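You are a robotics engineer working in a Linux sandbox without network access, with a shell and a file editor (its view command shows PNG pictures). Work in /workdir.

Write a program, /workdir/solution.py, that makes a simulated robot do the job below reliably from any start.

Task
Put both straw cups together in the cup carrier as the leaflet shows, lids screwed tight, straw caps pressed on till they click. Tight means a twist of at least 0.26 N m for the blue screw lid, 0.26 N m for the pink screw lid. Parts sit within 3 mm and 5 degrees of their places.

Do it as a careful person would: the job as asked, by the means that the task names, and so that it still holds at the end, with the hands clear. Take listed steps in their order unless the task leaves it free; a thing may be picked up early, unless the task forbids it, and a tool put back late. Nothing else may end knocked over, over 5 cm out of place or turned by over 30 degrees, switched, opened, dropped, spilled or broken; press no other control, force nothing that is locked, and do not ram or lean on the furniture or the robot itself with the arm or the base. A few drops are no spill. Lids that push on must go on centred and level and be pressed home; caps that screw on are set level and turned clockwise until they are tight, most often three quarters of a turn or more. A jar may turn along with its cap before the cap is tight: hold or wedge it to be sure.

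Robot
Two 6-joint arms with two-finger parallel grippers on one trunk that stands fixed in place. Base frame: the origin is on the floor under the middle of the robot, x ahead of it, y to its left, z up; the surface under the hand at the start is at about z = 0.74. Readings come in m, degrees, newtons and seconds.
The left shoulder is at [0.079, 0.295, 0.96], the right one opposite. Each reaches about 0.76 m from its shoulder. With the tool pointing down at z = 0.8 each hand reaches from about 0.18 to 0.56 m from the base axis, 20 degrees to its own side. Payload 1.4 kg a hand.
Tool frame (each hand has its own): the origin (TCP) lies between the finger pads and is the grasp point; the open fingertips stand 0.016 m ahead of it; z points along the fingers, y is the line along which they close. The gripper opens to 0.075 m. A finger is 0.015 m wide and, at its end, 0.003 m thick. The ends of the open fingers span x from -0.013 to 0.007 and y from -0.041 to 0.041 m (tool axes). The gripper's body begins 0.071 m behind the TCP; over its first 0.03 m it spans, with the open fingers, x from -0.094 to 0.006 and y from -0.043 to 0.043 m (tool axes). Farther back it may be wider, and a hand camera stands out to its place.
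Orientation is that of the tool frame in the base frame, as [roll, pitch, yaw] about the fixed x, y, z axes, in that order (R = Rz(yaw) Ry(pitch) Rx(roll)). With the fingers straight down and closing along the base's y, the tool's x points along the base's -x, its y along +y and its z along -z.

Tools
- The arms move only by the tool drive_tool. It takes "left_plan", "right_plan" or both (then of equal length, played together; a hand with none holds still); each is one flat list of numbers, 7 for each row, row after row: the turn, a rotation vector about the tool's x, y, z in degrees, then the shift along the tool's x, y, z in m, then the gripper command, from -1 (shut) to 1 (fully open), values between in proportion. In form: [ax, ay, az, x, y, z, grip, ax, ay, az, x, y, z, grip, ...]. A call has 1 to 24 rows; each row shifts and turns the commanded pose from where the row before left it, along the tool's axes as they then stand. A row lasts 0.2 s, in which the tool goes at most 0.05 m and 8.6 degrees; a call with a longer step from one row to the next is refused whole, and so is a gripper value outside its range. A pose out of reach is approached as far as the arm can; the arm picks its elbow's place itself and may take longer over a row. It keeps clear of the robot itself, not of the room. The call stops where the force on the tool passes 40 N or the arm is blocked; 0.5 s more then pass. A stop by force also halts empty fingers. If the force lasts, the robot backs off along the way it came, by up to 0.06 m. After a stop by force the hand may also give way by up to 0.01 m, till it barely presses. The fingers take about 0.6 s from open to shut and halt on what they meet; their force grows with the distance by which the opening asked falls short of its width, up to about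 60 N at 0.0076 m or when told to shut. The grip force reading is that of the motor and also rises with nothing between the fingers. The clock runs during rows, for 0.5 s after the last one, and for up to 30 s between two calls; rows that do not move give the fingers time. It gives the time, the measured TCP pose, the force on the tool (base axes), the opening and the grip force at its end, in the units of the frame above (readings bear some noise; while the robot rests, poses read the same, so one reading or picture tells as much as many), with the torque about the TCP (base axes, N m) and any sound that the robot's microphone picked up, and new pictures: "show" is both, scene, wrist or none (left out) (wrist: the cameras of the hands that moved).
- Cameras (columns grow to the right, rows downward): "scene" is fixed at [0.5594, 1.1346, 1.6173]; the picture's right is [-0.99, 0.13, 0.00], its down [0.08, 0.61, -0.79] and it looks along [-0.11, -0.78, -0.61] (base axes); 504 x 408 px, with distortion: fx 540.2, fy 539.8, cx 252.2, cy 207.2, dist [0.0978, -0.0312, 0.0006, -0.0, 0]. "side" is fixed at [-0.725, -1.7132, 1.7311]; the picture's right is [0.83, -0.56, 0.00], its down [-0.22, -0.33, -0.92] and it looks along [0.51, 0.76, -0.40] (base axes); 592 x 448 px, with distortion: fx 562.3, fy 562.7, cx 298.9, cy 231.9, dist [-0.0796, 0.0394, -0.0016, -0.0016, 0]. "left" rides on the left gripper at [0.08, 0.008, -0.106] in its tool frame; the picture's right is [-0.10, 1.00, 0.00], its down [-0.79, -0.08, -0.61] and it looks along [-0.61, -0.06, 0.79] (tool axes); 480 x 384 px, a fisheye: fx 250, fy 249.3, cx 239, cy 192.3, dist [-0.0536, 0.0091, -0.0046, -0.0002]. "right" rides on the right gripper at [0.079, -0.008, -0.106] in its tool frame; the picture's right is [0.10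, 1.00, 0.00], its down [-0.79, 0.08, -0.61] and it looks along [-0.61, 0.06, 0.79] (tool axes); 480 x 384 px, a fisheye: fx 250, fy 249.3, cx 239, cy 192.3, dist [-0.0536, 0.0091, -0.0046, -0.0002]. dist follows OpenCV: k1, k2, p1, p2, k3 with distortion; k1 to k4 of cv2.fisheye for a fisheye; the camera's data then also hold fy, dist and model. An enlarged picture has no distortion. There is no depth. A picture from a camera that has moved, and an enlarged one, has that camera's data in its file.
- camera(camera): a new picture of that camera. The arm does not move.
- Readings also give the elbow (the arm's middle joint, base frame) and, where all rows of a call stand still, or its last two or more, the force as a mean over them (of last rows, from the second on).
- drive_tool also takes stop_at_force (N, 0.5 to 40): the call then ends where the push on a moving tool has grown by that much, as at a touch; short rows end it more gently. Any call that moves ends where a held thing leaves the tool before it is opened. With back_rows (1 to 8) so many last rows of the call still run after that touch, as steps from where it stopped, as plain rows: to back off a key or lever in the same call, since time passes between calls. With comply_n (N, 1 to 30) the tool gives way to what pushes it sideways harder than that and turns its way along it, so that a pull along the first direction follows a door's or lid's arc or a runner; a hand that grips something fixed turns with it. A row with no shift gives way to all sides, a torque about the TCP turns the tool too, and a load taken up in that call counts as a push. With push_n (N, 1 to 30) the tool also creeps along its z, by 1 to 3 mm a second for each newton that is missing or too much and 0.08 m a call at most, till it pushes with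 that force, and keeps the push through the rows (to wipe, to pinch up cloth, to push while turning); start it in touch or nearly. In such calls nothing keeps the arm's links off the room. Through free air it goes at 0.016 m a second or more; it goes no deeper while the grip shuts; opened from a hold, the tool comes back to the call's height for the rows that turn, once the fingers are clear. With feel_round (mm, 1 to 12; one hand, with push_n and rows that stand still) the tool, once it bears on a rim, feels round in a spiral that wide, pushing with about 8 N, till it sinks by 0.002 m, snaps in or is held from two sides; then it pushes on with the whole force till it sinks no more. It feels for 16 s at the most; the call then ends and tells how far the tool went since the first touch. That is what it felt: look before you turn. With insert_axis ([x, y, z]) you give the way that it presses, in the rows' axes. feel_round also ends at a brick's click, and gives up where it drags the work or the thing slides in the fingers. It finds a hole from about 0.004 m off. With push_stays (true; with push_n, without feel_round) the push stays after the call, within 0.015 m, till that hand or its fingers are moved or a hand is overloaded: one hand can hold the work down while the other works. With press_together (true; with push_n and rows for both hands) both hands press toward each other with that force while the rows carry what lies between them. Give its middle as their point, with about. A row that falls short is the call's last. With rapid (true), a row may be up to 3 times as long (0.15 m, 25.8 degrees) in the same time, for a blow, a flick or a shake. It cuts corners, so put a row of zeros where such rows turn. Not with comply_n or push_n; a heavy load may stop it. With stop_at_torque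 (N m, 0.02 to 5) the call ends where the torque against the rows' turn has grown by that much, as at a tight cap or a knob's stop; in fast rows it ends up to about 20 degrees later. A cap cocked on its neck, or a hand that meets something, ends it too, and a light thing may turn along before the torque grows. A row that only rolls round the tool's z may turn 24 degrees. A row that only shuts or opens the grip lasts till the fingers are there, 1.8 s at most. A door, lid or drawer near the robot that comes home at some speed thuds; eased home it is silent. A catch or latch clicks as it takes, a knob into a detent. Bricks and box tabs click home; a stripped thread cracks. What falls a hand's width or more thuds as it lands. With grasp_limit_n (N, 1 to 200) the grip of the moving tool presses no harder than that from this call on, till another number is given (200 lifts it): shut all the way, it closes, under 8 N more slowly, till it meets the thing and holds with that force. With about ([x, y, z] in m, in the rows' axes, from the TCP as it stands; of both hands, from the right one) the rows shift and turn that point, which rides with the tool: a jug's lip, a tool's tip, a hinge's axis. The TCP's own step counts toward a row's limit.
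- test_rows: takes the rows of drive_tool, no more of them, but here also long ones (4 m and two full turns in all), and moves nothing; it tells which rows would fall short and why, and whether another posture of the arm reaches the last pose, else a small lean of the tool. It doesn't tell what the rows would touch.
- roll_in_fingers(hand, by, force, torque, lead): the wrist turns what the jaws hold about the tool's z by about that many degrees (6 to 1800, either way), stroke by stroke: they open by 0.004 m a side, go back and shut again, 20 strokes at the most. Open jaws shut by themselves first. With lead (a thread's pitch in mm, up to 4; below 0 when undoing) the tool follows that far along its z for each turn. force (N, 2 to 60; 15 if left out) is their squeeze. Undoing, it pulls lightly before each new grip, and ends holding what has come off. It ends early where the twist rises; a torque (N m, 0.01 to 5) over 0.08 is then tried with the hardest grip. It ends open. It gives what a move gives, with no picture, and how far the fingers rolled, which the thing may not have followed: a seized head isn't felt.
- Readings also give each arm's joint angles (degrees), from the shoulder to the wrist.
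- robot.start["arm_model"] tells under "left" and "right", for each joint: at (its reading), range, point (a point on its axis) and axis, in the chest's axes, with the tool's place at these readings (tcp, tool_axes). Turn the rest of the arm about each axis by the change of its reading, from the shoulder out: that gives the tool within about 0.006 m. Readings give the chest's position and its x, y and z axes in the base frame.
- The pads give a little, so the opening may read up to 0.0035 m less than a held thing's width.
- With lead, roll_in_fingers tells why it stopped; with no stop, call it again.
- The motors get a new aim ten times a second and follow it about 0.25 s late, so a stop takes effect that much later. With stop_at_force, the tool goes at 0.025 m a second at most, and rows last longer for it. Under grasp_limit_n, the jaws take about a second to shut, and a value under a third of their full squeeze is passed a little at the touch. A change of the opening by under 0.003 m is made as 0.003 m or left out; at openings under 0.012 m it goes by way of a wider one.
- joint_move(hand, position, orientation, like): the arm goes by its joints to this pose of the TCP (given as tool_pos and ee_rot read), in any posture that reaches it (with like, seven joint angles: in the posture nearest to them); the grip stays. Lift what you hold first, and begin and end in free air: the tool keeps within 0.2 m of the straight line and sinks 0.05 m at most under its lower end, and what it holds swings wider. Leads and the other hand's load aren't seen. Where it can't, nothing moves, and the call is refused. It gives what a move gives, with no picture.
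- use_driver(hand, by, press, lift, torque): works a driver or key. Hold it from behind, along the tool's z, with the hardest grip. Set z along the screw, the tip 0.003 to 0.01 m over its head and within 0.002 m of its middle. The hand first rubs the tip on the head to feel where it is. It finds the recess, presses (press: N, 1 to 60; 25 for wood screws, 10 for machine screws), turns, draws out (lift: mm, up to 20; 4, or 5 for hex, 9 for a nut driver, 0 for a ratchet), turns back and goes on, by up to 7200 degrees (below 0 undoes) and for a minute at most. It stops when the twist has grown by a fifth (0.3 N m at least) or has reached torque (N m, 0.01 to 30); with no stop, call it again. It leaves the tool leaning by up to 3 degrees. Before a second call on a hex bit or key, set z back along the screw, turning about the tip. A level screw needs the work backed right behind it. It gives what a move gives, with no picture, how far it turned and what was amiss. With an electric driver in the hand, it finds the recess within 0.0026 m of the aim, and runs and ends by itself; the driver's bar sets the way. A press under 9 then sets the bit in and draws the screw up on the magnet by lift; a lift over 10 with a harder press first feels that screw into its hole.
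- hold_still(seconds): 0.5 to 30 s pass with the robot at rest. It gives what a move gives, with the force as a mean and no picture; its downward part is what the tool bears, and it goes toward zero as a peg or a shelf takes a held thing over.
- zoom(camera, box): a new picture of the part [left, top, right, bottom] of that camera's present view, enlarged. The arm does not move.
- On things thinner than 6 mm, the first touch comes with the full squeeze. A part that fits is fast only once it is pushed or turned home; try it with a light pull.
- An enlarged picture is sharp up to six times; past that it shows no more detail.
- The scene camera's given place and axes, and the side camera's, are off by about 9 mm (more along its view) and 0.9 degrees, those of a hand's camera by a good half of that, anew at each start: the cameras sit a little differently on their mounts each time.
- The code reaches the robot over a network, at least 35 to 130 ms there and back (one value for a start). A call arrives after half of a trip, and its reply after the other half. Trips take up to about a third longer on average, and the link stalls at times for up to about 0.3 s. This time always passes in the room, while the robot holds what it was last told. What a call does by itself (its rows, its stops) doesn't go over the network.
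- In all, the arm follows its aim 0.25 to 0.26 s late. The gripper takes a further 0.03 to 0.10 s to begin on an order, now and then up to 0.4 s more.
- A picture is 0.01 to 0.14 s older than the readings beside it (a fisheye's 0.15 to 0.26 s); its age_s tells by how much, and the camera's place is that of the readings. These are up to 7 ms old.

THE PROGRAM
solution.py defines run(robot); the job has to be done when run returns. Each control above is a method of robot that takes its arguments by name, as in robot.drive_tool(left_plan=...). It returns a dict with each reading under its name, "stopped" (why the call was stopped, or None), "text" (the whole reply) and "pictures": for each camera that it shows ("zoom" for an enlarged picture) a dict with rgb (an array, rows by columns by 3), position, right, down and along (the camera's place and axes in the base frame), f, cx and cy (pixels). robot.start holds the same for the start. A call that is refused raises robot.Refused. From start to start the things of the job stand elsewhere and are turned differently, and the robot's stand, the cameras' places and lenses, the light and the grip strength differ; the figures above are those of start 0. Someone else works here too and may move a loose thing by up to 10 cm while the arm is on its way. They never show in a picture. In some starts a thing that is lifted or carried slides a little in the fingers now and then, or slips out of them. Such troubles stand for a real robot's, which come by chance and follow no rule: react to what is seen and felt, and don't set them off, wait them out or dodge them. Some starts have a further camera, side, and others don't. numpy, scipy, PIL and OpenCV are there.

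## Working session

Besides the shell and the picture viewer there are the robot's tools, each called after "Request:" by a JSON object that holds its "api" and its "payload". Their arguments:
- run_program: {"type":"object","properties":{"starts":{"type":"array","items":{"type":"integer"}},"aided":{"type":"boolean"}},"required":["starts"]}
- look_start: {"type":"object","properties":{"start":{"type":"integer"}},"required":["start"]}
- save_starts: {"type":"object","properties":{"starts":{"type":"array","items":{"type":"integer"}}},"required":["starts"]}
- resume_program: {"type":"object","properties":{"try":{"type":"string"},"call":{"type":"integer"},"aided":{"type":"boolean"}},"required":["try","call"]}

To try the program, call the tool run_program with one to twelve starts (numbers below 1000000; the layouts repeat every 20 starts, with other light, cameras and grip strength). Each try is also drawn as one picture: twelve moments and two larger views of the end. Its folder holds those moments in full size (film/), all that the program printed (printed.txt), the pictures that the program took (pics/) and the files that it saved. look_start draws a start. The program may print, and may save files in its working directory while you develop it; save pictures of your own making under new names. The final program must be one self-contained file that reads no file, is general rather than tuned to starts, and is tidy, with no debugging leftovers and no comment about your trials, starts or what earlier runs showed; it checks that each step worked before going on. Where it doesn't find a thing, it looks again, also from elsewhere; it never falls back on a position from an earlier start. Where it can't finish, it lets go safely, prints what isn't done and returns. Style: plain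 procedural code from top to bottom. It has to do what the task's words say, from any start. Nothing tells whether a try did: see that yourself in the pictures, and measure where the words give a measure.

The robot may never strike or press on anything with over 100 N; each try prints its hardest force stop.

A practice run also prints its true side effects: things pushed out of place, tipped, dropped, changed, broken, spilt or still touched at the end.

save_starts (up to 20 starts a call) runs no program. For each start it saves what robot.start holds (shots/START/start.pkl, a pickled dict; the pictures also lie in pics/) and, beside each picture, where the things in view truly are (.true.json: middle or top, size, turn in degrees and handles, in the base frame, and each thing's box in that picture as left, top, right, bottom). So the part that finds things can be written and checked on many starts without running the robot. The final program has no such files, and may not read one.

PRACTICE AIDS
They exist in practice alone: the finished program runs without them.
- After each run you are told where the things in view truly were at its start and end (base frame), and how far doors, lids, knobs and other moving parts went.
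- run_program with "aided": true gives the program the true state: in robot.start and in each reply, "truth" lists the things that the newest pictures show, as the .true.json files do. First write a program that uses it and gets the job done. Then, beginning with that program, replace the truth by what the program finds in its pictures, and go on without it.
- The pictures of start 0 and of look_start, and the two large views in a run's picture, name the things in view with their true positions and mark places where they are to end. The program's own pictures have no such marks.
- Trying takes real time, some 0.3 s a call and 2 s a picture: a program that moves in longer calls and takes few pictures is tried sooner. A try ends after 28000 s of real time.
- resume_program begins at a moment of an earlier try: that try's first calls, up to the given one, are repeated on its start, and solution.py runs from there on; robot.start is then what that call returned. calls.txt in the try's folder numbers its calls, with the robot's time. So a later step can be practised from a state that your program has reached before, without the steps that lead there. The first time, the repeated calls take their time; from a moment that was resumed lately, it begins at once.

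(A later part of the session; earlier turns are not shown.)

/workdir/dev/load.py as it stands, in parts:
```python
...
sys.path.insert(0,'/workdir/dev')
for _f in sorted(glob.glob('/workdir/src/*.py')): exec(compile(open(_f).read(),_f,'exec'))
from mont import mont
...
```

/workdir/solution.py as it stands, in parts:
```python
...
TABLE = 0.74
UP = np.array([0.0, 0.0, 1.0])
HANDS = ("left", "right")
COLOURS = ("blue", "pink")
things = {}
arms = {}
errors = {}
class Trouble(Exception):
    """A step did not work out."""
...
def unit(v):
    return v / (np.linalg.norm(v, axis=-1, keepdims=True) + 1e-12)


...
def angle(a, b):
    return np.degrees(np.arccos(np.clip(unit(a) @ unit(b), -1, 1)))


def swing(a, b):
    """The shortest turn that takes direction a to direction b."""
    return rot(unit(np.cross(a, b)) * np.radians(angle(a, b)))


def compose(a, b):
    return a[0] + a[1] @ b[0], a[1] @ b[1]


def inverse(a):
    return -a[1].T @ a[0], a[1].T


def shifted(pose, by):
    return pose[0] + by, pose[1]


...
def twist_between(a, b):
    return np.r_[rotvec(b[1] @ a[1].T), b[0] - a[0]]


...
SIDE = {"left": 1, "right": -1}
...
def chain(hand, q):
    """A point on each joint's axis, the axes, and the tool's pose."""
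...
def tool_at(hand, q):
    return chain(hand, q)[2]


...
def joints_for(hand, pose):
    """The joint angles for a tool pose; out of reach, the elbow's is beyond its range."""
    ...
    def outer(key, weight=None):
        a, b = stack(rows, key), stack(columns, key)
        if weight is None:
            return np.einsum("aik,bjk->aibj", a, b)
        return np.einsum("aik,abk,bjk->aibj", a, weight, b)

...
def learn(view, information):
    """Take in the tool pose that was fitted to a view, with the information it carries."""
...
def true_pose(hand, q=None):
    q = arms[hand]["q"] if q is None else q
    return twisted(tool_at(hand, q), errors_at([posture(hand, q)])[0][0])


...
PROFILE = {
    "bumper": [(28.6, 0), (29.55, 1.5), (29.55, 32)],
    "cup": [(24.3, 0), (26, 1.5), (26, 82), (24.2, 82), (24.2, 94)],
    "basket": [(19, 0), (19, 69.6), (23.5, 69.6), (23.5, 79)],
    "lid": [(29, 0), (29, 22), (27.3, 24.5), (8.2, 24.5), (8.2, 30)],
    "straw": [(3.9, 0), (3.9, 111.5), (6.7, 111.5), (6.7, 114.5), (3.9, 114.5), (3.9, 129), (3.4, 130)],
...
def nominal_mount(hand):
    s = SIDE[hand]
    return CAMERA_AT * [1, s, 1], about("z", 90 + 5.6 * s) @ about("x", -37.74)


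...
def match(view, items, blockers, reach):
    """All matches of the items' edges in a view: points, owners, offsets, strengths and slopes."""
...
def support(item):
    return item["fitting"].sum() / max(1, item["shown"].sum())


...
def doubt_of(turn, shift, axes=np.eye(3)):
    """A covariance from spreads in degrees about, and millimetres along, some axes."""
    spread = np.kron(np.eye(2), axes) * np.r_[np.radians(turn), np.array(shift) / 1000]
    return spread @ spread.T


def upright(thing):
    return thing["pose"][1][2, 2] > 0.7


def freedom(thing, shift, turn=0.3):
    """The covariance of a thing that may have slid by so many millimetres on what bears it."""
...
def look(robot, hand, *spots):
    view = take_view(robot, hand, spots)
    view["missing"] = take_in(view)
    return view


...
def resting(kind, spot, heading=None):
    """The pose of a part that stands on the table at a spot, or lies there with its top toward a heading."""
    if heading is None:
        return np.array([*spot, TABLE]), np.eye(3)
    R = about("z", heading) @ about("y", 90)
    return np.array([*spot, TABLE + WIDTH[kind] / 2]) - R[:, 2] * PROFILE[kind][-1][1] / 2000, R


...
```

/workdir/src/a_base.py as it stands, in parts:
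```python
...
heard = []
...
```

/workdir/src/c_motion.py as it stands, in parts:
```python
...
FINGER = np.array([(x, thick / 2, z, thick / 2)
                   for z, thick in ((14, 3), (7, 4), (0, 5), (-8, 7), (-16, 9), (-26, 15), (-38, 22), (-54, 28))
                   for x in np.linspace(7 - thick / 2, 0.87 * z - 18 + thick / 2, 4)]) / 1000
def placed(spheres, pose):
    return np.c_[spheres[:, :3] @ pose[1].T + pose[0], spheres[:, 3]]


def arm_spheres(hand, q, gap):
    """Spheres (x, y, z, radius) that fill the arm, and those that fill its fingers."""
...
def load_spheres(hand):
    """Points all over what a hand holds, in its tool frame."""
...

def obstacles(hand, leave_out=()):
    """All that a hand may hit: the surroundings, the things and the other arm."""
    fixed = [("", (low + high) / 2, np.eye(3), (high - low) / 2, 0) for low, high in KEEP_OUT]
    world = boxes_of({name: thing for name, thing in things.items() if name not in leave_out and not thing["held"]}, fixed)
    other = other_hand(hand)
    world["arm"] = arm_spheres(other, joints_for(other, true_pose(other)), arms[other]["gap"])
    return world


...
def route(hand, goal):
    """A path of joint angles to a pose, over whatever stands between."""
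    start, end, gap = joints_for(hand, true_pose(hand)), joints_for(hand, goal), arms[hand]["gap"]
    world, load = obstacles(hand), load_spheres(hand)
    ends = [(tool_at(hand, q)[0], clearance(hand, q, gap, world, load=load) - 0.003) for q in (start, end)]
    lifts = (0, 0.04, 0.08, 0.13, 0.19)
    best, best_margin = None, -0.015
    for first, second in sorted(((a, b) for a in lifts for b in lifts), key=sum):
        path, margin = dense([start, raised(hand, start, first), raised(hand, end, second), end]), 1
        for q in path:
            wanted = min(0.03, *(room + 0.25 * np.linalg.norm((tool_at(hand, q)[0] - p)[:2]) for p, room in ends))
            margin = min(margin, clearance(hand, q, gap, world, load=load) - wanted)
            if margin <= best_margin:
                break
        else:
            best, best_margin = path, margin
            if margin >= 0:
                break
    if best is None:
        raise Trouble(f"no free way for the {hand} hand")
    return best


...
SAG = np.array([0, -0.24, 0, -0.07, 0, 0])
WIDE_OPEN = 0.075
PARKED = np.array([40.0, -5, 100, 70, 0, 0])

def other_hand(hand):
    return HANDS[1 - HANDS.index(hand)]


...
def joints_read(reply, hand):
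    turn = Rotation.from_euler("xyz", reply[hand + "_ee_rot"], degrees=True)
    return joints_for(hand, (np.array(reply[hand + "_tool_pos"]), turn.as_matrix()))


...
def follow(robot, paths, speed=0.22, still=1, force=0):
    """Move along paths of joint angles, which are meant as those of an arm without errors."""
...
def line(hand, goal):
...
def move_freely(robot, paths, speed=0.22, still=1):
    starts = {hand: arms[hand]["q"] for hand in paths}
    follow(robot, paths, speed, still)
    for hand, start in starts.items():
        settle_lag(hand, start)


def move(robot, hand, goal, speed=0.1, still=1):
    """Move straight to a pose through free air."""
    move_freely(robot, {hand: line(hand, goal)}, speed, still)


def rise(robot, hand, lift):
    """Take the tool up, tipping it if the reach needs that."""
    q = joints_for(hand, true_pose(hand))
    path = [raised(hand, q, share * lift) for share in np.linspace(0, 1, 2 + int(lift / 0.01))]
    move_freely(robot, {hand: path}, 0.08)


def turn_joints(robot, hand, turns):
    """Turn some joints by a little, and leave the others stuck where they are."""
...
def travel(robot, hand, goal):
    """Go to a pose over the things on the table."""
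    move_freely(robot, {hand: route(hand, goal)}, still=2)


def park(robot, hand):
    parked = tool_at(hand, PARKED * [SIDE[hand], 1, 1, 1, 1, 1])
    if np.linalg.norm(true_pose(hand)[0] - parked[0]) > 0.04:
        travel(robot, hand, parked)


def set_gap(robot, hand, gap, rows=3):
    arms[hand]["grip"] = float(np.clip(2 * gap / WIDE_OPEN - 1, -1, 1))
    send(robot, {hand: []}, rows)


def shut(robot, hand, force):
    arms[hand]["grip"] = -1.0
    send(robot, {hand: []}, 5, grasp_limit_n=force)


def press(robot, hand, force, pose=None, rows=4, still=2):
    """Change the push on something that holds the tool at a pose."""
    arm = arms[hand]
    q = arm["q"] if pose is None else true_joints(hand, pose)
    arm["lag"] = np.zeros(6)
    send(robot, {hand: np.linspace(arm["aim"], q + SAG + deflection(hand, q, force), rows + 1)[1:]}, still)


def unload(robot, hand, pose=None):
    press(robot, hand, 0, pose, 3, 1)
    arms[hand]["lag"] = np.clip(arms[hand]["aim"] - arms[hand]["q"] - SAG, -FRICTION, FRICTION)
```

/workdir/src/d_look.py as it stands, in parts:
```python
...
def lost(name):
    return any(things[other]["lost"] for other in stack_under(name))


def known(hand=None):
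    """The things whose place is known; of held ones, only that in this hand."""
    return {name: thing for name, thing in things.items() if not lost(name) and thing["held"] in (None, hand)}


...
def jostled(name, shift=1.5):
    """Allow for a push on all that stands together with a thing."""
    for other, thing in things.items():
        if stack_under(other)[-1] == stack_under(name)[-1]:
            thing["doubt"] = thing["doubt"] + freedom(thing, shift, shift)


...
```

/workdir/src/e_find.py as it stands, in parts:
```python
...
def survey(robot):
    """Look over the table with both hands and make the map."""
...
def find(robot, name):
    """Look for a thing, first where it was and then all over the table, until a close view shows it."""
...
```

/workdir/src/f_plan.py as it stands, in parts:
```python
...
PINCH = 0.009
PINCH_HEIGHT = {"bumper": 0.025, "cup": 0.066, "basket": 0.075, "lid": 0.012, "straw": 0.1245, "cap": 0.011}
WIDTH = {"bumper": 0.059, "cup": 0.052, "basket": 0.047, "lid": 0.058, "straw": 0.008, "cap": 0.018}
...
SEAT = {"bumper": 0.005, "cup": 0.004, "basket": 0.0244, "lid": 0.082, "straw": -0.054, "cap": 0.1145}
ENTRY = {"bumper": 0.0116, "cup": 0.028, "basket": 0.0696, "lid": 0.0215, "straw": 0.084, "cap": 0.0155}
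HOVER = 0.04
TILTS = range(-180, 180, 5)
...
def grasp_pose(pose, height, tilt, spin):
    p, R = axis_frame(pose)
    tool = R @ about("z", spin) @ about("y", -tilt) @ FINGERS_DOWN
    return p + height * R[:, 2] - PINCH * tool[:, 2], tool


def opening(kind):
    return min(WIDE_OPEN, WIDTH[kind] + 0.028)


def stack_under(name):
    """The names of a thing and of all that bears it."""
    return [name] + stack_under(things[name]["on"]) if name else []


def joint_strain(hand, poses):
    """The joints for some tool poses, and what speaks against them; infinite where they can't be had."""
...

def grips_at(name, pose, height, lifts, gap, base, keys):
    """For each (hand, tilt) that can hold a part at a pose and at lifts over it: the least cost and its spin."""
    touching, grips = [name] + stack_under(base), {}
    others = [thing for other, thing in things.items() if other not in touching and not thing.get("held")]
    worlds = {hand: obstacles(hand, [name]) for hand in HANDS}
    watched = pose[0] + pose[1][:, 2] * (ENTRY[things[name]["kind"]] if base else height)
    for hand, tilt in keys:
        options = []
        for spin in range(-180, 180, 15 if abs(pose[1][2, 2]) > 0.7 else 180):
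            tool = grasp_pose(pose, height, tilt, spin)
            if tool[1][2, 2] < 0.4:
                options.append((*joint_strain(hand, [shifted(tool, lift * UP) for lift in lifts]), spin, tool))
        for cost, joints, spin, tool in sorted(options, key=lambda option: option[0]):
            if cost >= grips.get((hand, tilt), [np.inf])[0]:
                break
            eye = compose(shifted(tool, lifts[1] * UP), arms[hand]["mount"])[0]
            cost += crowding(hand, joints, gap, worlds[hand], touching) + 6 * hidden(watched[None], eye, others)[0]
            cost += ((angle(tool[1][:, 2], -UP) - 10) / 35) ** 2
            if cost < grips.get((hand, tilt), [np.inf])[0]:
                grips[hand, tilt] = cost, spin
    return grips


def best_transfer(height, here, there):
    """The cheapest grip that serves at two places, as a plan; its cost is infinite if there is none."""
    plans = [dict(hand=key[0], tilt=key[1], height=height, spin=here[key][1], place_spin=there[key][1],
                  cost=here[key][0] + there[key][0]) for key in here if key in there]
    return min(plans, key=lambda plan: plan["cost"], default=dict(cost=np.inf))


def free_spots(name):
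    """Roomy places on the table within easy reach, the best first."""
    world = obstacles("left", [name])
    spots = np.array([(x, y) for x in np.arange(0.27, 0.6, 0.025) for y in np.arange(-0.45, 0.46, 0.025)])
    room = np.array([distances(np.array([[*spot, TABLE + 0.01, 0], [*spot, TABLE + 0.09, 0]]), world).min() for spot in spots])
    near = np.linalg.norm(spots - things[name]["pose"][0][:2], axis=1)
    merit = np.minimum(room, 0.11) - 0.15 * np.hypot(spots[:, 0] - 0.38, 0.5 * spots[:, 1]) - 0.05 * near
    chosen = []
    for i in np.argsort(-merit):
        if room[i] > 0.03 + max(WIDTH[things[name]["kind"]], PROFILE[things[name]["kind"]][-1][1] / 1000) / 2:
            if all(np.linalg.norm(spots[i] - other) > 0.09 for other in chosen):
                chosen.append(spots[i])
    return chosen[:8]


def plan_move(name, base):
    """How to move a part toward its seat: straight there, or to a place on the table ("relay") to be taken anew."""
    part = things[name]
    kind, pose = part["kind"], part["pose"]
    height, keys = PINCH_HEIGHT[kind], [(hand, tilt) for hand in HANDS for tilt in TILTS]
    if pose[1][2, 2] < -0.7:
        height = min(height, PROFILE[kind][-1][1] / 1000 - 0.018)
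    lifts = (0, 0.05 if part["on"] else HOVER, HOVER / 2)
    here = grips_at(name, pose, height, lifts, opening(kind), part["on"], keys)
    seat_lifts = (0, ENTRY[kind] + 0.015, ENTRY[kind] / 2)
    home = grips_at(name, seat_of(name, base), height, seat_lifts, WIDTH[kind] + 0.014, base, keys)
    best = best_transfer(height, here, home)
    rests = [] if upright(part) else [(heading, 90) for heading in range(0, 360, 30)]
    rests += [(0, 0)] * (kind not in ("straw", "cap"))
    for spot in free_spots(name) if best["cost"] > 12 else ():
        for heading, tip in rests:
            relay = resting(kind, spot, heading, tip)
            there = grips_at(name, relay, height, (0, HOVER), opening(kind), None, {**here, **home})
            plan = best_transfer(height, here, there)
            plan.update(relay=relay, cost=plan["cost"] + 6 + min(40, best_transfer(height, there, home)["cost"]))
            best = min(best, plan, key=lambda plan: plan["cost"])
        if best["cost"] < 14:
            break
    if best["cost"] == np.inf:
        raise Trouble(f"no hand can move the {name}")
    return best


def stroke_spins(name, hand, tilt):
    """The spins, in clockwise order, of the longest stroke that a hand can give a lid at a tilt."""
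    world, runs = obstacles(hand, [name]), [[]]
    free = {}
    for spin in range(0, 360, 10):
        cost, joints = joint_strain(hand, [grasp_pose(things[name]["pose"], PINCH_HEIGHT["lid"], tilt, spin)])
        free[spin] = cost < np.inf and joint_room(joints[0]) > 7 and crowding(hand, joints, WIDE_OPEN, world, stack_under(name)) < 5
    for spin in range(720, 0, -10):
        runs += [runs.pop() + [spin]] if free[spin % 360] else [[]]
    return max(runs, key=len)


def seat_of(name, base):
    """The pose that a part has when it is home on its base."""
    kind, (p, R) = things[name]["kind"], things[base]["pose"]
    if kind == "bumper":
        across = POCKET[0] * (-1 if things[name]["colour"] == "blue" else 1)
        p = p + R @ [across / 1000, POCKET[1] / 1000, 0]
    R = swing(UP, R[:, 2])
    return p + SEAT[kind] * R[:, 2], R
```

```bash
cd /workdir; python3 - <<'E'
def sub(path, old, new):
    s=open(path).read(); assert s.count(old)==1,(path,old,s.count(old)); open(path,'w').write(s.replace(old,new))
P='src/c_motion.py'
sub(P,'''def obstacles(hand, leave_out=()):
    """All that a hand may hit: the surroundings, the things and the other arm."""''','''def obstacles(hand, leave_out=(), parked=True):
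    """All that a hand may hit: the surroundings, the things and the other arm, parked or as it is."""''')
sub(P,'''    world["arm"] = arm_spheres(other, joints_for(other, true_pose(other)), arms[other]["gap"])
''','''    world["arm"] = arm_spheres(other, PARKED[other] if parked else joints_for(other, true_pose(other)), WIDE_OPEN)
''')
sub(P,'world, load = obstacles(hand), load_spheres(hand)','world, load = obstacles(hand, parked=False), load_spheres(hand)')
sub(P,'PARKED = np.array([40.0, -5, 100, 70, 0, 0])','PARKED = {hand: np.array([40.0 * SIDE[hand], -5, 100, 70, 0, 0]) for hand in HANDS}')
sub(P,'tool_at(hand, PARKED * [SIDE[hand], 1, 1, 1, 1, 1])','tool_at(hand, PARKED[hand])')
P='src/f_plan.py'
sub(P,'''def stack_under(name):
    """The names of a thing and of all that bears it."""
    return [name] + stack_under(things[name]["on"]) if name else []


''','''def way_out(kind, base):
    """How far a part must be lifted to be clear of what it rests on."""
    return ENTRY[kind] + 0.015 if base not in (None, "stand") else 0.05 if base else 0.03


''')
sub(P,'''def grips_at(name, pose, height, lifts, gap, base, keys):
    """For each (hand, tilt) that can hold a part at a pose and at lifts over it: the least cost and its spin."""
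    touching, grips = [name] + stack_under(base), {}
    others = [thing for other, thing in things.items() if other not in touching and not thing.get("held")]
    worlds = {hand: obstacles(hand, [name]) for hand in HANDS}
    watched = pose[0] + pose[1][:, 2] * (ENTRY[things[name]["kind"]] if base else height)
''','''def grips_at(name, pose, base, height, keys):
    """For each (hand, tilt) that can hold a part at a pose on a base and over it: the least cost and its spin."""
    kind, touching, grips = things[name]["kind"], [name] + stack_under(base), {}
    others = [thing for other, thing in known().items() if other not in touching]
    worlds = {hand: obstacles(hand, [name]) for hand in HANDS}
    lifts = np.array([0, 1, 0.5]) * max(HOVER, way_out(kind, base))
    gap = opening(kind) if pose is things[name]["pose"] else WIDTH[kind] + 0.014
    watched = pose[0] + pose[1][:, 2] * (ENTRY[kind] if base else height)
''')
s=open(P).read()
a=s.index('def best_transfer'); b=s.index('def free_spots')
s=s[:a]+'''def best_transfer(here, there):
    """The cheapest grip that serves at two places, as a plan; its cost is infinite if there is none."""
    plans = [dict(hand=key[0], tilt=key[1], spin=here[key][1], cost=here[key][0] + there[key][0]) for key in here if key in there]
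    return min(plans, key=lambda plan: plan["cost"], default=dict(cost=np.inf))


'''+s[b:]
a=s.index('def plan_move'); b=s.index('def stroke_spins')
s=s[:a]+'''def plan_move(name):
    """How to move a part toward its seat: straight there, or to a place on the table ("relay") to be taken anew."""
    part = things[name]
    kind, pose = part["kind"], part["pose"]
    height, keys = PINCH_HEIGHT[kind], list(product(HANDS, TILTS))
    if pose[1][2, 2] < -0.7:
        height = min(height, PROFILE[kind][-1][1] / 1000 - 0.018)
    here = grips_at(name, pose, part["on"], height, keys)
    home = grips_at(name, seat_of(name), BASE[name], height, keys)
    best = best_transfer(here, home)
    rests = [] if upright(part) else [(heading, 90) for heading in range(0, 360, 30)]
    rests += [(0, 0)] * (kind not in ("straw", "cap"))
    for spot in free_spots(name) if best["cost"] > 12 else ():
        for heading, tip in rests:
            relay = resting(kind, spot, heading, tip)
            there = grips_at(name, relay, None, height, {**here, **home})
            plan = best_transfer(here, there)
            plan.update(relay=relay, cost=plan["cost"] + 6 + min(40, best_transfer(there, home)["cost"]))
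            best = min(best, plan, key=lambda plan: plan["cost"])
        if best["cost"] < 14:
            break
    if best["cost"] == np.inf:
        raise Trouble("no hand can move it")
    return dict(best, height=height)


def delivery(name, pose, base):
    """The best tool pose that puts a held part at a pose, if there is any."""
    p, R = things[name]["in_hand"]
    height, tilt = (PINCH * UP - p) @ R[:, 2], np.degrees(np.arctan2(-R[0, 2], -R[2, 2]))
    for _, spin in grips_at(name, pose, base, height, [(things[name]["held"], tilt)]).values():
        return grasp_pose(pose, height, tilt, spin)
    return None


'''+s[b:]
s=s.replace('''def seat_of(name, base):
    """The pose that a part has when it is home on its base."""
    kind, (p, R) = things[name]["kind"], things[base]["pose"]
''','''def seat_of(name):
    """The pose that a part has when it is home on its base."""
    kind, (p, R) = things[name]["kind"], things[BASE[name]]["pose"]
''').replace('''    R = swing(UP, R[:, 2])
    return p + SEAT[kind] * R[:, 2], R
''','''    return p + SEAT[kind] * UP, np.eye(3)
''')
open(P,'w').write(s)
E
cat > src/g_skills.py <<'E'
# ---------------------------------------------------------------- picking and setting

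BUMPER_SQUEEZED = 0.051
GRIP_FORCE = {"cup": 30, "basket": 25, "lid": 40, "straw": 35, "cap": 30}
TOLERANCE = {"bumper": 0.001, "cup": 0.001, "basket": 0.001, "lid": 0.0008, "straw": 0.0006, "cap": 0.0006}
# How far over its seat a part may come to rest before it is let go or fastened.
PROUD = {"bumper": 0, "cup": 0, "basket": 0.004, "lid": 0.0055, "straw": 0, "cap": 0.001}
# Where to aim, in millimetres across and along the jaws, as one try follows another.
AIMS = [(0, 0), (0, 0), (1, 0), (-1, 0), (0, 1), (0, -1), (2, 0), (-2, 0)]


def pinch_point(tool):
    return tool[0] + PINCH * tool[1][:, 2]


def point_on(pose, height):
    return pose[0] + height * pose[1][:, 2]


def close_up(name, point):
    return point, WIDTH[things[name]["kind"]] / 2 + 0.018


def reach(robot, hand, goal, within):
    """Move to a pose through free air, and again while the readings say that it was missed."""
    for _ in range(3):
        if np.linalg.norm(pinch_point(true_pose(hand)) - pinch_point(goal)) < within:
            break
        move(robot, hand, goal)


def expect(robot, name, hand, *spots):
    """Look at a part that stands somewhere."""
    if name not in look(robot, hand, *spots):
        things[name]["lost"] = True
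        raise Trouble("it is not where it was")


def holding(hand, kind):
    return kind == "bumper" or abs(arms[hand]["gap"] - WIDTH[kind] + 0.001) < 0.005


def grip(robot, name, plan, force):
    """Shut the fingers on a part, which then rides with the hand."""
    part, hand = things[name], plan["hand"]
    if part["kind"] == "bumper":
        set_gap(robot, hand, BUMPER_SQUEEZED)
    else:
        shut(robot, hand, force)
    if not holding(hand, part["kind"]):
        part["lost"] = True
        raise Trouble("the fingers missed it")
    p, R = compose(inverse(true_pose(hand)), part["pose"])
    part.update(held=hand, in_hand=(p - point_on((p, R), plan["height"]) * [0, 1, 0], R), pivot=plan["height"], loose=3)


def let_go(robot, name, gap):
    part = things[name]
    hand = part["held"]
    part.update(held=None, pivot=0, doubt=freedom(part, 2, 8))
    jostled(name)
    set_gap(robot, hand, gap)


def grasp_for(name, plan):
    """The tool pose for a planned grip, with the fingertips kept off the table."""
    tool = grasp_pose(things[name]["pose"], plan["height"], plan["tilt"], plan["spin"])
    fingers = placed(FINGER, tool)
    return shifted(tool, max(0, TABLE + 0.001 - (fingers[:, 2] - fingers[:, 3]).min()) * UP)


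def approach(robot, name, plan):
    """Bring the open fingers round a part."""
    part, hand = things[name], plan["hand"]
    park(robot, other_hand(hand))
    arms[hand]["grip"] = 2 * opening(part["kind"]) / WIDE_OPEN - 1
    travel(robot, hand, shifted(grasp_for(name, plan), HOVER * UP))
    expect(robot, name, hand, (point_on(part["pose"], plan["height"]), 0.05))
    if np.linalg.norm((true_pose(hand)[0] - grasp_for(name, plan)[0])[:2]) > 0.004:
        move(robot, hand, shifted(grasp_for(name, plan), 0.8 * HOVER * UP))
    move(robot, hand, shifted(grasp_for(name, plan), 0.002 * UP))
    expect(robot, name, hand)
    reach(robot, hand, grasp_for(name, plan), 0.0016)


def check_hold(robot, name, *spots):
    """Look at a held part and make sure that it is still there. Returns the names of the things seen."""
    part = things[name]
    hand, kind = part["held"], part["kind"]
    seen = look(robot, hand, *spots) if holding(hand, kind) else []
    if name not in seen and part["loose"] < 1 and holding(hand, kind):
        part["loose"] = 3
        seen = look(robot, hand, *spots)
    if not holding(hand, kind) or kind == "bumper" and name not in seen:
        part.update(pose=resting(kind, pinch_point(true_pose(hand))), lost=True)
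        let_go(robot, name, opening(kind))
        raise Trouble("it has slipped out of the fingers")
    return seen


def pick(robot, name, plan):
    """Grip a part as planned and lift it clear."""
    part, hand = things[name], plan["hand"]
    approach(robot, name, plan)
    grip(robot, name, plan, GRIP_FORCE.get(part["kind"]))
    jostled(name)
    lift, part["on"] = way_out(part["kind"], part["on"]), None
    move(robot, hand, shifted(true_pose(hand), lift * UP), 0.07)
    check_hold(robot, name, close_up(name, compose(true_pose(hand), part["in_hand"])[0]))


def tool_for(name, pose, like):
    """The tool pose, turned much like another, that puts a held part at a pose."""
    p, R = things[name]["in_hand"]
    turned = swing(like[1] @ R[:, 2], pose[1][:, 2]) @ like[1]
    return pose[0] - turned @ p, turned


def held_pose(name):
    return compose(true_pose(things[name]["held"]), things[name]["in_hand"])


def withdraw(robot, name):
    """Let go of a part, take the fingers up and see how it has come to rest."""
    part = things[name]
    hand, height = part["held"], PINCH_HEIGHT[part["kind"]]
    let_go(robot, name, WIDTH[part["kind"]] + 0.014)
    rise(robot, hand, 0.035)
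    if part["on"]:
        part.update(pivot=height, doubt=doubt_of([2, 2, 0], [2, 2, 2]))
    expect(robot, name, hand, close_up(name, point_on(part["pose"], height)))


def set_down(robot, name, places):
    """Leave a held part on the table, at the first of some poses that the hand can reach."""
    part = things[name]
    for pose in places:
        like = delivery(name, pose, None)
        if like:
            break
    else:
        raise Trouble("there is no place to set it down")
    travel(robot, part["held"], tool_for(name, shifted(pose, 0.025 * UP), like))
    part["loose"] = 3
    check_hold(robot, name)
    follow(robot, {part["held"]: line(part["held"], tool_for(name, shifted(pose, -0.001 * UP), like))}, 0.04)
    part["pose"] = pose
    withdraw(robot, name)


def put_aside(robot, name):
    """Leave a held part at any free place, standing if it can stand."""
    kind = things[name]["kind"]
    rests = [(heading, 90) for heading in range(0, 360, 30)]
    rests.insert(len(rests) * (kind == "straw"), (0, 0))
    set_down(robot, name, (resting(kind, spot, *rest) for rest in rests for spot in free_spots(name)))


def landing(name, aim):
    """Where a held part's foot lands beside a point if the shoulder alone lowers it, and its height over it.

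    Also how a degree of each joint changes these three, and the foot's shift for each metre of height.
    """
    hand, foot = things[name]["held"], held_pose(name)[0]
    points, axes, _ = chain(hand, joints_for(hand, true_pose(hand)))
    moves = np.radians(np.cross(axes, foot - points))
    arc = moves[1] / moves[1, 2]
    along_arc = np.eye(3) - np.outer(arc * [1, 1, 0], UP)
    return along_arc @ (foot - aim), moves @ along_arc.T, arc


def nudge(robot, hand, offset, effects):
    """Cancel a small offset with the one or two joints that can do so most exactly."""
    options = []
    for joints in [*combinations((0, 2, 3, 4, 5), 1), *combinations((0, 2, 3, 4, 5), 2)]:
        turns, lever = np.zeros(6), effects[list(joints), :2]
        turns[list(joints)] = np.linalg.solve(lever @ lever.T + 0.0004 ** 2 * np.eye(len(joints)), -lever @ offset[:2])
        after = offset + turns @ effects
        slop = (turns != 0) * np.where(turns * arms[hand]["lag"] > 0, 0.04, 0.1) * np.linalg.norm(effects[:, :2], axis=1)
        spoilt = np.r_[after[:2], slop, 0.0003 * turns, max(0, abs(after[2] - 0.0045) - 0.002)]
        options.append((spoilt @ spoilt, turns))
    turns = min(options, key=lambda option: option[0])[1]
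    trace("   nudge", 1000 * offset, turns)
    turn_joints(robot, hand, turns)


def watch_mouth(robot, name):
    """Look at a held part and at the opening that it is to enter. Returns where that is."""
    rim = ENTRY[things[name]["kind"]]
    seen = check_hold(robot, name, close_up(name, point_on(seat_of(name), rim)))
    if lost(BASE[name]) or not set(seen) & set(stack_under(BASE[name])):
        things["carrier"]["lost"] = True
        raise Trouble("its place is not where it was")
    return point_on(seat_of(name), rim)


def align(robot, name, like, bias):
    """Bring a held part just over its opening, looking at both until they line up."""
    hand, kind = things[name]["held"], things[name]["kind"]
    for _ in range(5):
        aim = watch_mouth(robot, name) + bias
        offset, _, arc = landing(name, aim)
        miss, lean = np.hypot(*offset[:2]), angle(held_pose(name)[1][:, 2], UP)
        trace("align", name, 1000 * offset, round(lean, 1), "in hand", 1000 * things[name]["in_hand"][0])
        if miss > 0.045:
            raise Trouble("its place has moved")
        if miss > 0.004 or lean > 2.5 or not 0.001 < offset[2] < 0.008:
            over = tool_for(name, (aim + 0.0045 * arc, np.eye(3)), like)
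            if miss > 0.005 or lean > 4:
                move(robot, hand, shifted(over, 0.007 * UP))
            move(robot, hand, over, 0.05)
        elif miss < TOLERANCE[kind]:
            return
        for _ in range(3):
            offset, effects, _ = landing(name, aim)
            if np.hypot(*offset[:2]) < 0.6 * TOLERANCE[kind]:
                break
            nudge(robot, hand, offset, effects)


def enter(robot, name, like):
    """Lower a lined-up part into its opening and on to its seat. Returns whether it got there."""
    part = things[name]
    hand, kind = part["held"], part["kind"]
    mouth = point_on(seat_of(name), ENTRY[kind])
    for _ in range(3):
        offset, effects, _ = landing(name, mouth)
        if offset[2] > -0.0045:
            turn_joints(robot, hand, np.eye(6)[1] * (-0.006 - offset[2]) / effects[1, 2])
    for depth in (0.006, 0.018)[:1 + (ENTRY[kind] > 0.04)]:
        if depth > 0.006:
            follow(robot, {hand: line(hand, tool_for(name, (mouth - depth * UP, np.eye(3)), like))}, 0.04)
        part["loose"] = 0.7
        jostled(BASE[name], 0.7)
        mouth = watch_mouth(robot, name)
        miss = held_pose(name)[0] - mouth
        trace("entering", name, 1000 * miss, arms[hand]["force"])
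        if miss[2] > -depth / 2 or np.hypot(*miss[:2]) > 0.005:
            return False
    for _ in range(2):
        follow(robot, {hand: line(hand, tool_for(name, shifted(seat_of(name), -0.001 * UP), like))}, 0.06)
        trace("down", name, 1000 * (held_pose(name)[0] - seat_of(name)[0]), arms[hand]["force"])
        if (held_pose(name)[0] - seat_of(name)[0])[2] < PROUD[kind] + 0.003:
            return True
    return False


def lift_out(robot, name):
    """Take a held part up till it is clear of its opening."""
    part = things[name]
    above = held_pose(name)[0] - seat_of(name)[0]
    lift = way_out(part["kind"], BASE[name]) - above[2] if np.hypot(*above[:2]) < 0.05 else 0
    rise(robot, part["held"], max(lift, 0.012))
    part["loose"] = 3
    jostled(BASE[name])


def insert(robot, name):
    """Carry a held part to its opening, put it in and let go."""
    part, seat = things[name], seat_of(name)
    like = delivery(name, seat, BASE[name])
    if not like:
        raise Trouble("this grip does not reach its place")
    peek = -0.03 * like[1][:, 2] * [1, 1, 0] * (part["kind"] == "cap")
    travel(robot, part["held"], tool_for(name, shifted(seat, way_out(part["kind"], BASE[name]) * UP + peek), like))
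    part["loose"] = 3
    jaws = unit(like[1][:, 1] * [1, 1, 0])
    for across, along in AIMS:
        align(robot, name, like, (across * np.cross(UP, jaws) + along * jaws) / 1000)
        if enter(robot, name, like):
            part.update(pose=shifted(seat_of(name), (part["kind"] == "lid") * PROUD["lid"] * UP), on=BASE[name])
            withdraw(robot, name)
            return
        lift_out(robot, name)
    raise Trouble("it does not go in")


def settled(name):
    """Whether a part rests on its seat. If so, the map takes the part's height and axis from that."""
    part, seat = things[name], seat_of(name)[0]
    kind, height = part["kind"], PINCH_HEIGHT[part["kind"]]
    miss, lean = point_on(part["pose"], height) - seat - height * UP, angle(part["pose"][1][:, 2], UP)
    if part["on"] == BASE[name]:
        trace("settled?", name, 1000 * miss, round(lean, 1))
    if part["on"] != BASE[name] or np.hypot(*miss[:2]) > 0.004 or abs(miss[2] - PROUD[kind] / 2) > PROUD[kind] / 2 + 0.004 or lean > 5:
        return False
    miss[2] = np.clip(miss[2], 0, PROUD[kind]) * (kind == "lid" and not part.get("fast"))
    part.update(pose=(seat + miss, np.eye(3)), pivot=0, doubt=freedom(part, 1))
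    return True


# ---------------------------------------------------------------- fastening

TIGHT = 0.26
FIRM_ARC = 45
MOST_TURNING = 1500


def screw(robot, name):
    """Turn a lid clockwise, stroke by stroke, until it resists with more than the twist that counts as tight.

    Each stroke ends under a firm push, which holds the cup by the friction of its foot. The twist is
    read against that of the first stroke, where the lid still runs free.
    """
    lid = things[name]
    strokes = {key: stroke_spins(name, *key) for key in product(HANDS, range(0, 50, 10))}
    hand, tilt = max(strokes, key=lambda key: min(len(strokes[key]), 20) - abs(key[1] - 10) / 10)
    spins, firm = strokes[hand, tilt], 32
    if len(spins) < 7 or lid.setdefault("turned", 0) > MOST_TURNING:
        raise Trouble("it cannot be turned tight")
    plan = dict(hand=hand, tilt=tilt, height=PINCH_HEIGHT["lid"], spin=spins[0])
    trace("screw", plan, spins[-1])

    def arc(start, end):
        return {hand: [joints_for(hand, grasp_for(name, dict(plan, spin=spin)))
                       for spin in np.linspace(start, end, 2 + int(abs(end - start) / 3))]}

    approach(robot, name, plan)
    while True:
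        grip(robot, name, plan, 60)
        follow(robot, arc(spins[0], spins[-1] + FIRM_ARC), still=0, force=10)
        push, twists = firm, []
        press(robot, hand, push, grasp_for(name, dict(plan, spin=spins[-1] + FIRM_ARC)))
        for spin in spins[-1] + FIRM_ARC * np.array([2, 1, 0]) / 3:
            push += np.clip(firm - arms[hand]["force"][2], -6, 6)
            follow(robot, arc(spin + FIRM_ARC / 3, spin), still=2, force=push)
            twists.append(arms[hand]["torque"][2])
            trace("   firm", round(push), arms[hand]["force"], arms[hand]["torque"])
        unload(robot, hand, grasp_for(name, dict(plan, spin=spins[-1])))
        twist = np.mean(twists[1:]) - lid.setdefault((hand, tilt), min(np.mean(twists[1:]), 0.2))
        lid["turned"] += spins[0] - spins[-1]
        lid["fast"] = twist > TIGHT + 0.03
        trace("stroke", lid["turned"], round(twist, 2), lid["pose"][0])
        if lid["fast"] or lid["turned"] > MOST_TURNING:
            break
        firm = 35 if twist > 0.15 else firm
        let_go(robot, name, WIDE_OPEN)
        move_freely(robot, arc(spins[-1], spins[0]))
        lid["doubt"] = doubt_of([0, 0, 0], [2, 2, 2])
        expect(robot, name, hand)
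        reach(robot, hand, grasp_for(name, plan), 0.0016)
    lid["pose"] = seat_of(name)
    withdraw(robot, name)


def click(robot, name):
    """Take a cap anew from above and press it down, ever harder, until it is heard to snap on."""
    cap, height = things[name], 0.013
    grips = grips_at(name, cap["pose"], cap["on"], height, list(product(HANDS, range(-20, 60, 5))))
    if not grips:
        raise Trouble("no hand can press it")
    hand, tilt = min(grips, key=lambda key: grips[key][0] + abs(key[1] - 5) / 5)
    plan = dict(hand=hand, tilt=tilt, height=height, spin=grips[hand, tilt][1])
    trace("click", plan)
    approach(robot, name, plan)
    grip(robot, name, plan, 50)
    pose = true_pose(hand)
    for force in (12, 20, 28, 34, 39):
        press(robot, hand, force, pose)
        trace("   press", force, arms[hand]["force"])
        if snapped() or arms[hand]["force"][2] > 34:
            break
    unload(robot, hand, pose)
    withdraw(robot, name)


def snapped():
    return any("snap" in sound or "click" in sound for sound in heard)


E
cat > src/h_job.py <<'E'
# ---------------------------------------------------------------- the job

def recover(robot, name):
    """After a trouble, free the fingers unless they carry the part, and take the hands up."""
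    part = things[name]
    if part["held"] and not part["on"]:
        lift_out(robot, name)
        check_hold(robot, name)
        return
    if part["held"]:
        let_go(robot, name, opening(part["kind"]))
    for hand in HANDS:
        if true_pose(hand)[0][2] < TABLE + 0.22:
            set_gap(robot, hand, max(arms[hand]["gap"], opening(part["kind"])))
            rise(robot, hand, 0.04)


def finished(name):
    return things[name].get("home") and (things[name]["kind"] not in ("lid", "cap") or things[name].get("fast"))


def advance(robot, name, stuck):
    """Do the next thing that a part needs."""
    part = things[name]
    needed = (stack_under(BASE[name]) + stack_under(name))[::-1]
    for other in needed:
        if things[other]["lost"] or other == name and not part["held"] and not upright(part):
            find(robot, other)
    part["home"] = not part["held"] and settled(name)
    if part["kind"] == "cap":
        part["fast"] = part["home"] and snapped()
    if finished(name):
        return
    if part["home"]:
        (screw if part["kind"] == "lid" else click)(robot, name)
    elif part["held"]:
        (put_aside if stuck else insert)(robot, name)
    else:
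        plan = plan_move(name)
        trace("plan", name, plan)
        pick(robot, name, plan)
        heard.clear()
        if "relay" in plan:
            set_down(robot, name, [plan["relay"]])
        else:
            insert(robot, name)


def assemble(robot, name):
    """Get a part home and fastened, starting afresh after each trouble."""
    troubles = 0
    for attempt in range(14):
        try:
            if troubles:
                recover(robot, name)
            advance(robot, name, troubles >= 3 or attempt >= 12)
            troubles = 0
        except (Trouble, robot.Refused, np.linalg.LinAlgError) as trouble:
            print(f"{name}: {trouble}")
            troubles += 1
        trace("STATE", name, attempt)
        if finished(name):
            return


def run(robot):
    for hand in HANDS:
        q = joints_read(robot.start, hand)
        arms[hand] = dict(q=q, aim=q + SAG, lag=np.zeros(6), travel=np.zeros(6), gap=WIDE_OPEN, grip=1.0,
                          mount=nominal_mount(hand))
    try:
        survey(robot)
        trace("STATE", "surveyed")
        for kind, colour in product(PROFILE, COLOURS):
            name = f"{colour} {kind}"
            if kind == "bumper" or things[BASE[name]].get("home"):
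                assemble(robot, name)
        for hand in HANDS:
            park(robot, hand)
    except Trouble as trouble:
        print(trouble)
    undone = [name for name in BASE if not finished(name)]
    print("Not done: " + ", ".join(undone) if undone else "Both cups are together.")
E
cat > dev/hook.py <<'E'


import pickle,time,re,os
np.set_printoptions(precision=2,suppress=True,linewidth=170,legacy='1.25')
DEV=dict(n=0,t=0,log=[],truth=[],t0=time.time())
def light_state():
    return dict(things=things,arms=arms,fixes=errors.get('fixes'),heard=heard,n=DEV['n'])
def trace(*a):
    print(f"[{DEV['n']} {DEV['t']:.0f}s]",*a)
    if a[0]=='STATE':
        pickle.dump(light_state(),open(f'state_{DEV["n"]}.pkl','wb'))
        if a[1] in BASE: truth(a[1])
    if a[0] in('align','entering','stroke'): truth(*([a[1],BASE[a[1]]] if a[1] in BASE else [f'{c} {k}' for c in COLOURS for k in('lid','cup')]))
def load_state(path):
    s=pickle.load(open(path,'rb')); things.update(s['things']); arms.update(s['arms']); heard[:]=s['heard']; DEV['n']=s['n']
    errors.clear(); learn(s['fixes'])
def truth(*names):
    names=['basket' if 'basket' in n else n.replace(' lid',' screw lid').replace(' cap',' straw cap') for n in names]
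    out=[f"{t['name']} {t['centre'][:2]} z{t['foot_top_z'][0]} yaw {t['yaw']:.0f} t{t['tilt']}" for n in names for t in DEV['truth'] if t['name'].endswith(n)]
    if out: print('        truth',' | '.join(out))
class Spy:
    def __init__(s,robot): s.r=robot; s.start=robot.start; s.Refused=robot.Refused
    def __getattr__(s,name):
        def call(**kw):
            r=getattr(s.r,name)(**kw); DEV['n']+=1; DEV['t']=r.get('time_s',DEV['t'])
            if r.get('truth') and name=='camera': DEV['truth']=r['truth']
            extra=[l for l in r['text'].split('\n') if not re.match(r'(time_s|left|right|chest|[\d.]+ times)',l) and l.strip()]
            if extra and name not in('camera','zoom'): trace('   TEXT',' | '.join(extra)[:300])
            DEV['log'].append((DEV['n'],name,{k:v for k,v in r.items() if k not in('pictures','truth','text')},{h:arms[h]['aim'].copy() for h in arms}))
            return r
        return call
_take_in,_fit=take_in,fit
def fit(views,doubt,items,*a):
    DEV['items']=items; return _fit(views,doubt,items,*a)
def take_in(view):
    pickle.dump((light_state(),view,DEV['truth']),open(f'view_{DEV["n"]:03d}.pkl','wb'))
    m=_take_in(view); d=twist_between(view['expected'],view['tool'])
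    trace('  look',view['hand'][0],'innov',np.r_[np.degrees(d[:3]),1000*d[3:]].round(1),' '.join(f"{i['name'].replace('blue ','b').replace('pink ','p')}:{i['shown'][0]}/{support(i):.1f}" for i in DEV['items'] if i['shown'][0]>=10),'MISSING %s'%m if m else '')
    return m
def guarded(f):
    def run(robot):
        robot=Spy(robot)
        try: f(robot)
        finally:
            pickle.dump(DEV['log'],open('log.pkl','wb')); trace('real',round(time.time()-DEV['t0']))
    return run
def go_on(robot,path,first):
    load_state(path); names=[f'{c} {k}' for k in PROFILE for c in COLOURS]
    for name in names[names.index(first[0]):names.index(first[-1])+1]:
        if 'bumper' in name or things[BASE[name]].get('home'): assemble(robot,name)
E
cat > dev/mk.sh <<'E'
#!/bin/bash
# dev build: mk.sh [experiment]
cd /workdir; cat src/*.py dev/hook.py $1 > solution.py; echo "run = guarded(run)" >> solution.py; python3 -m py_compile solution.py
E
cat > dev/final.sh <<'E'
#!/bin/bash
cd /workdir; python3 - <<'P'
import glob,re
s=''.join(open(f).read() for f in sorted(glob.glob('src/*.py')))
s=re.sub(r'\n *if [^\n]*:\n *trace\([^\n]*(?=\n {4}\S)','',s) if False else s
s=''.join(l for l in s.splitlines(True) if not l.lstrip().startswith('trace(') and not l.rstrip().endswith('# dev'))
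open('solution.py','w').write(s.rstrip('\n')+'\n')
P
python3 -m py_compile solution.py; python3 -m pyflakes solution.py 2>/dev/null; wc solution.py
E
chmod +x dev/final.sh; sed -i 's/^    if part\["on"\] == BASE\[name\]:$/&  # dev/' src/g_skills.py; dev/mk.sh; python3 -m pyflakes solution.py | head
```

```text
python3.13: No module named pyflakes
```

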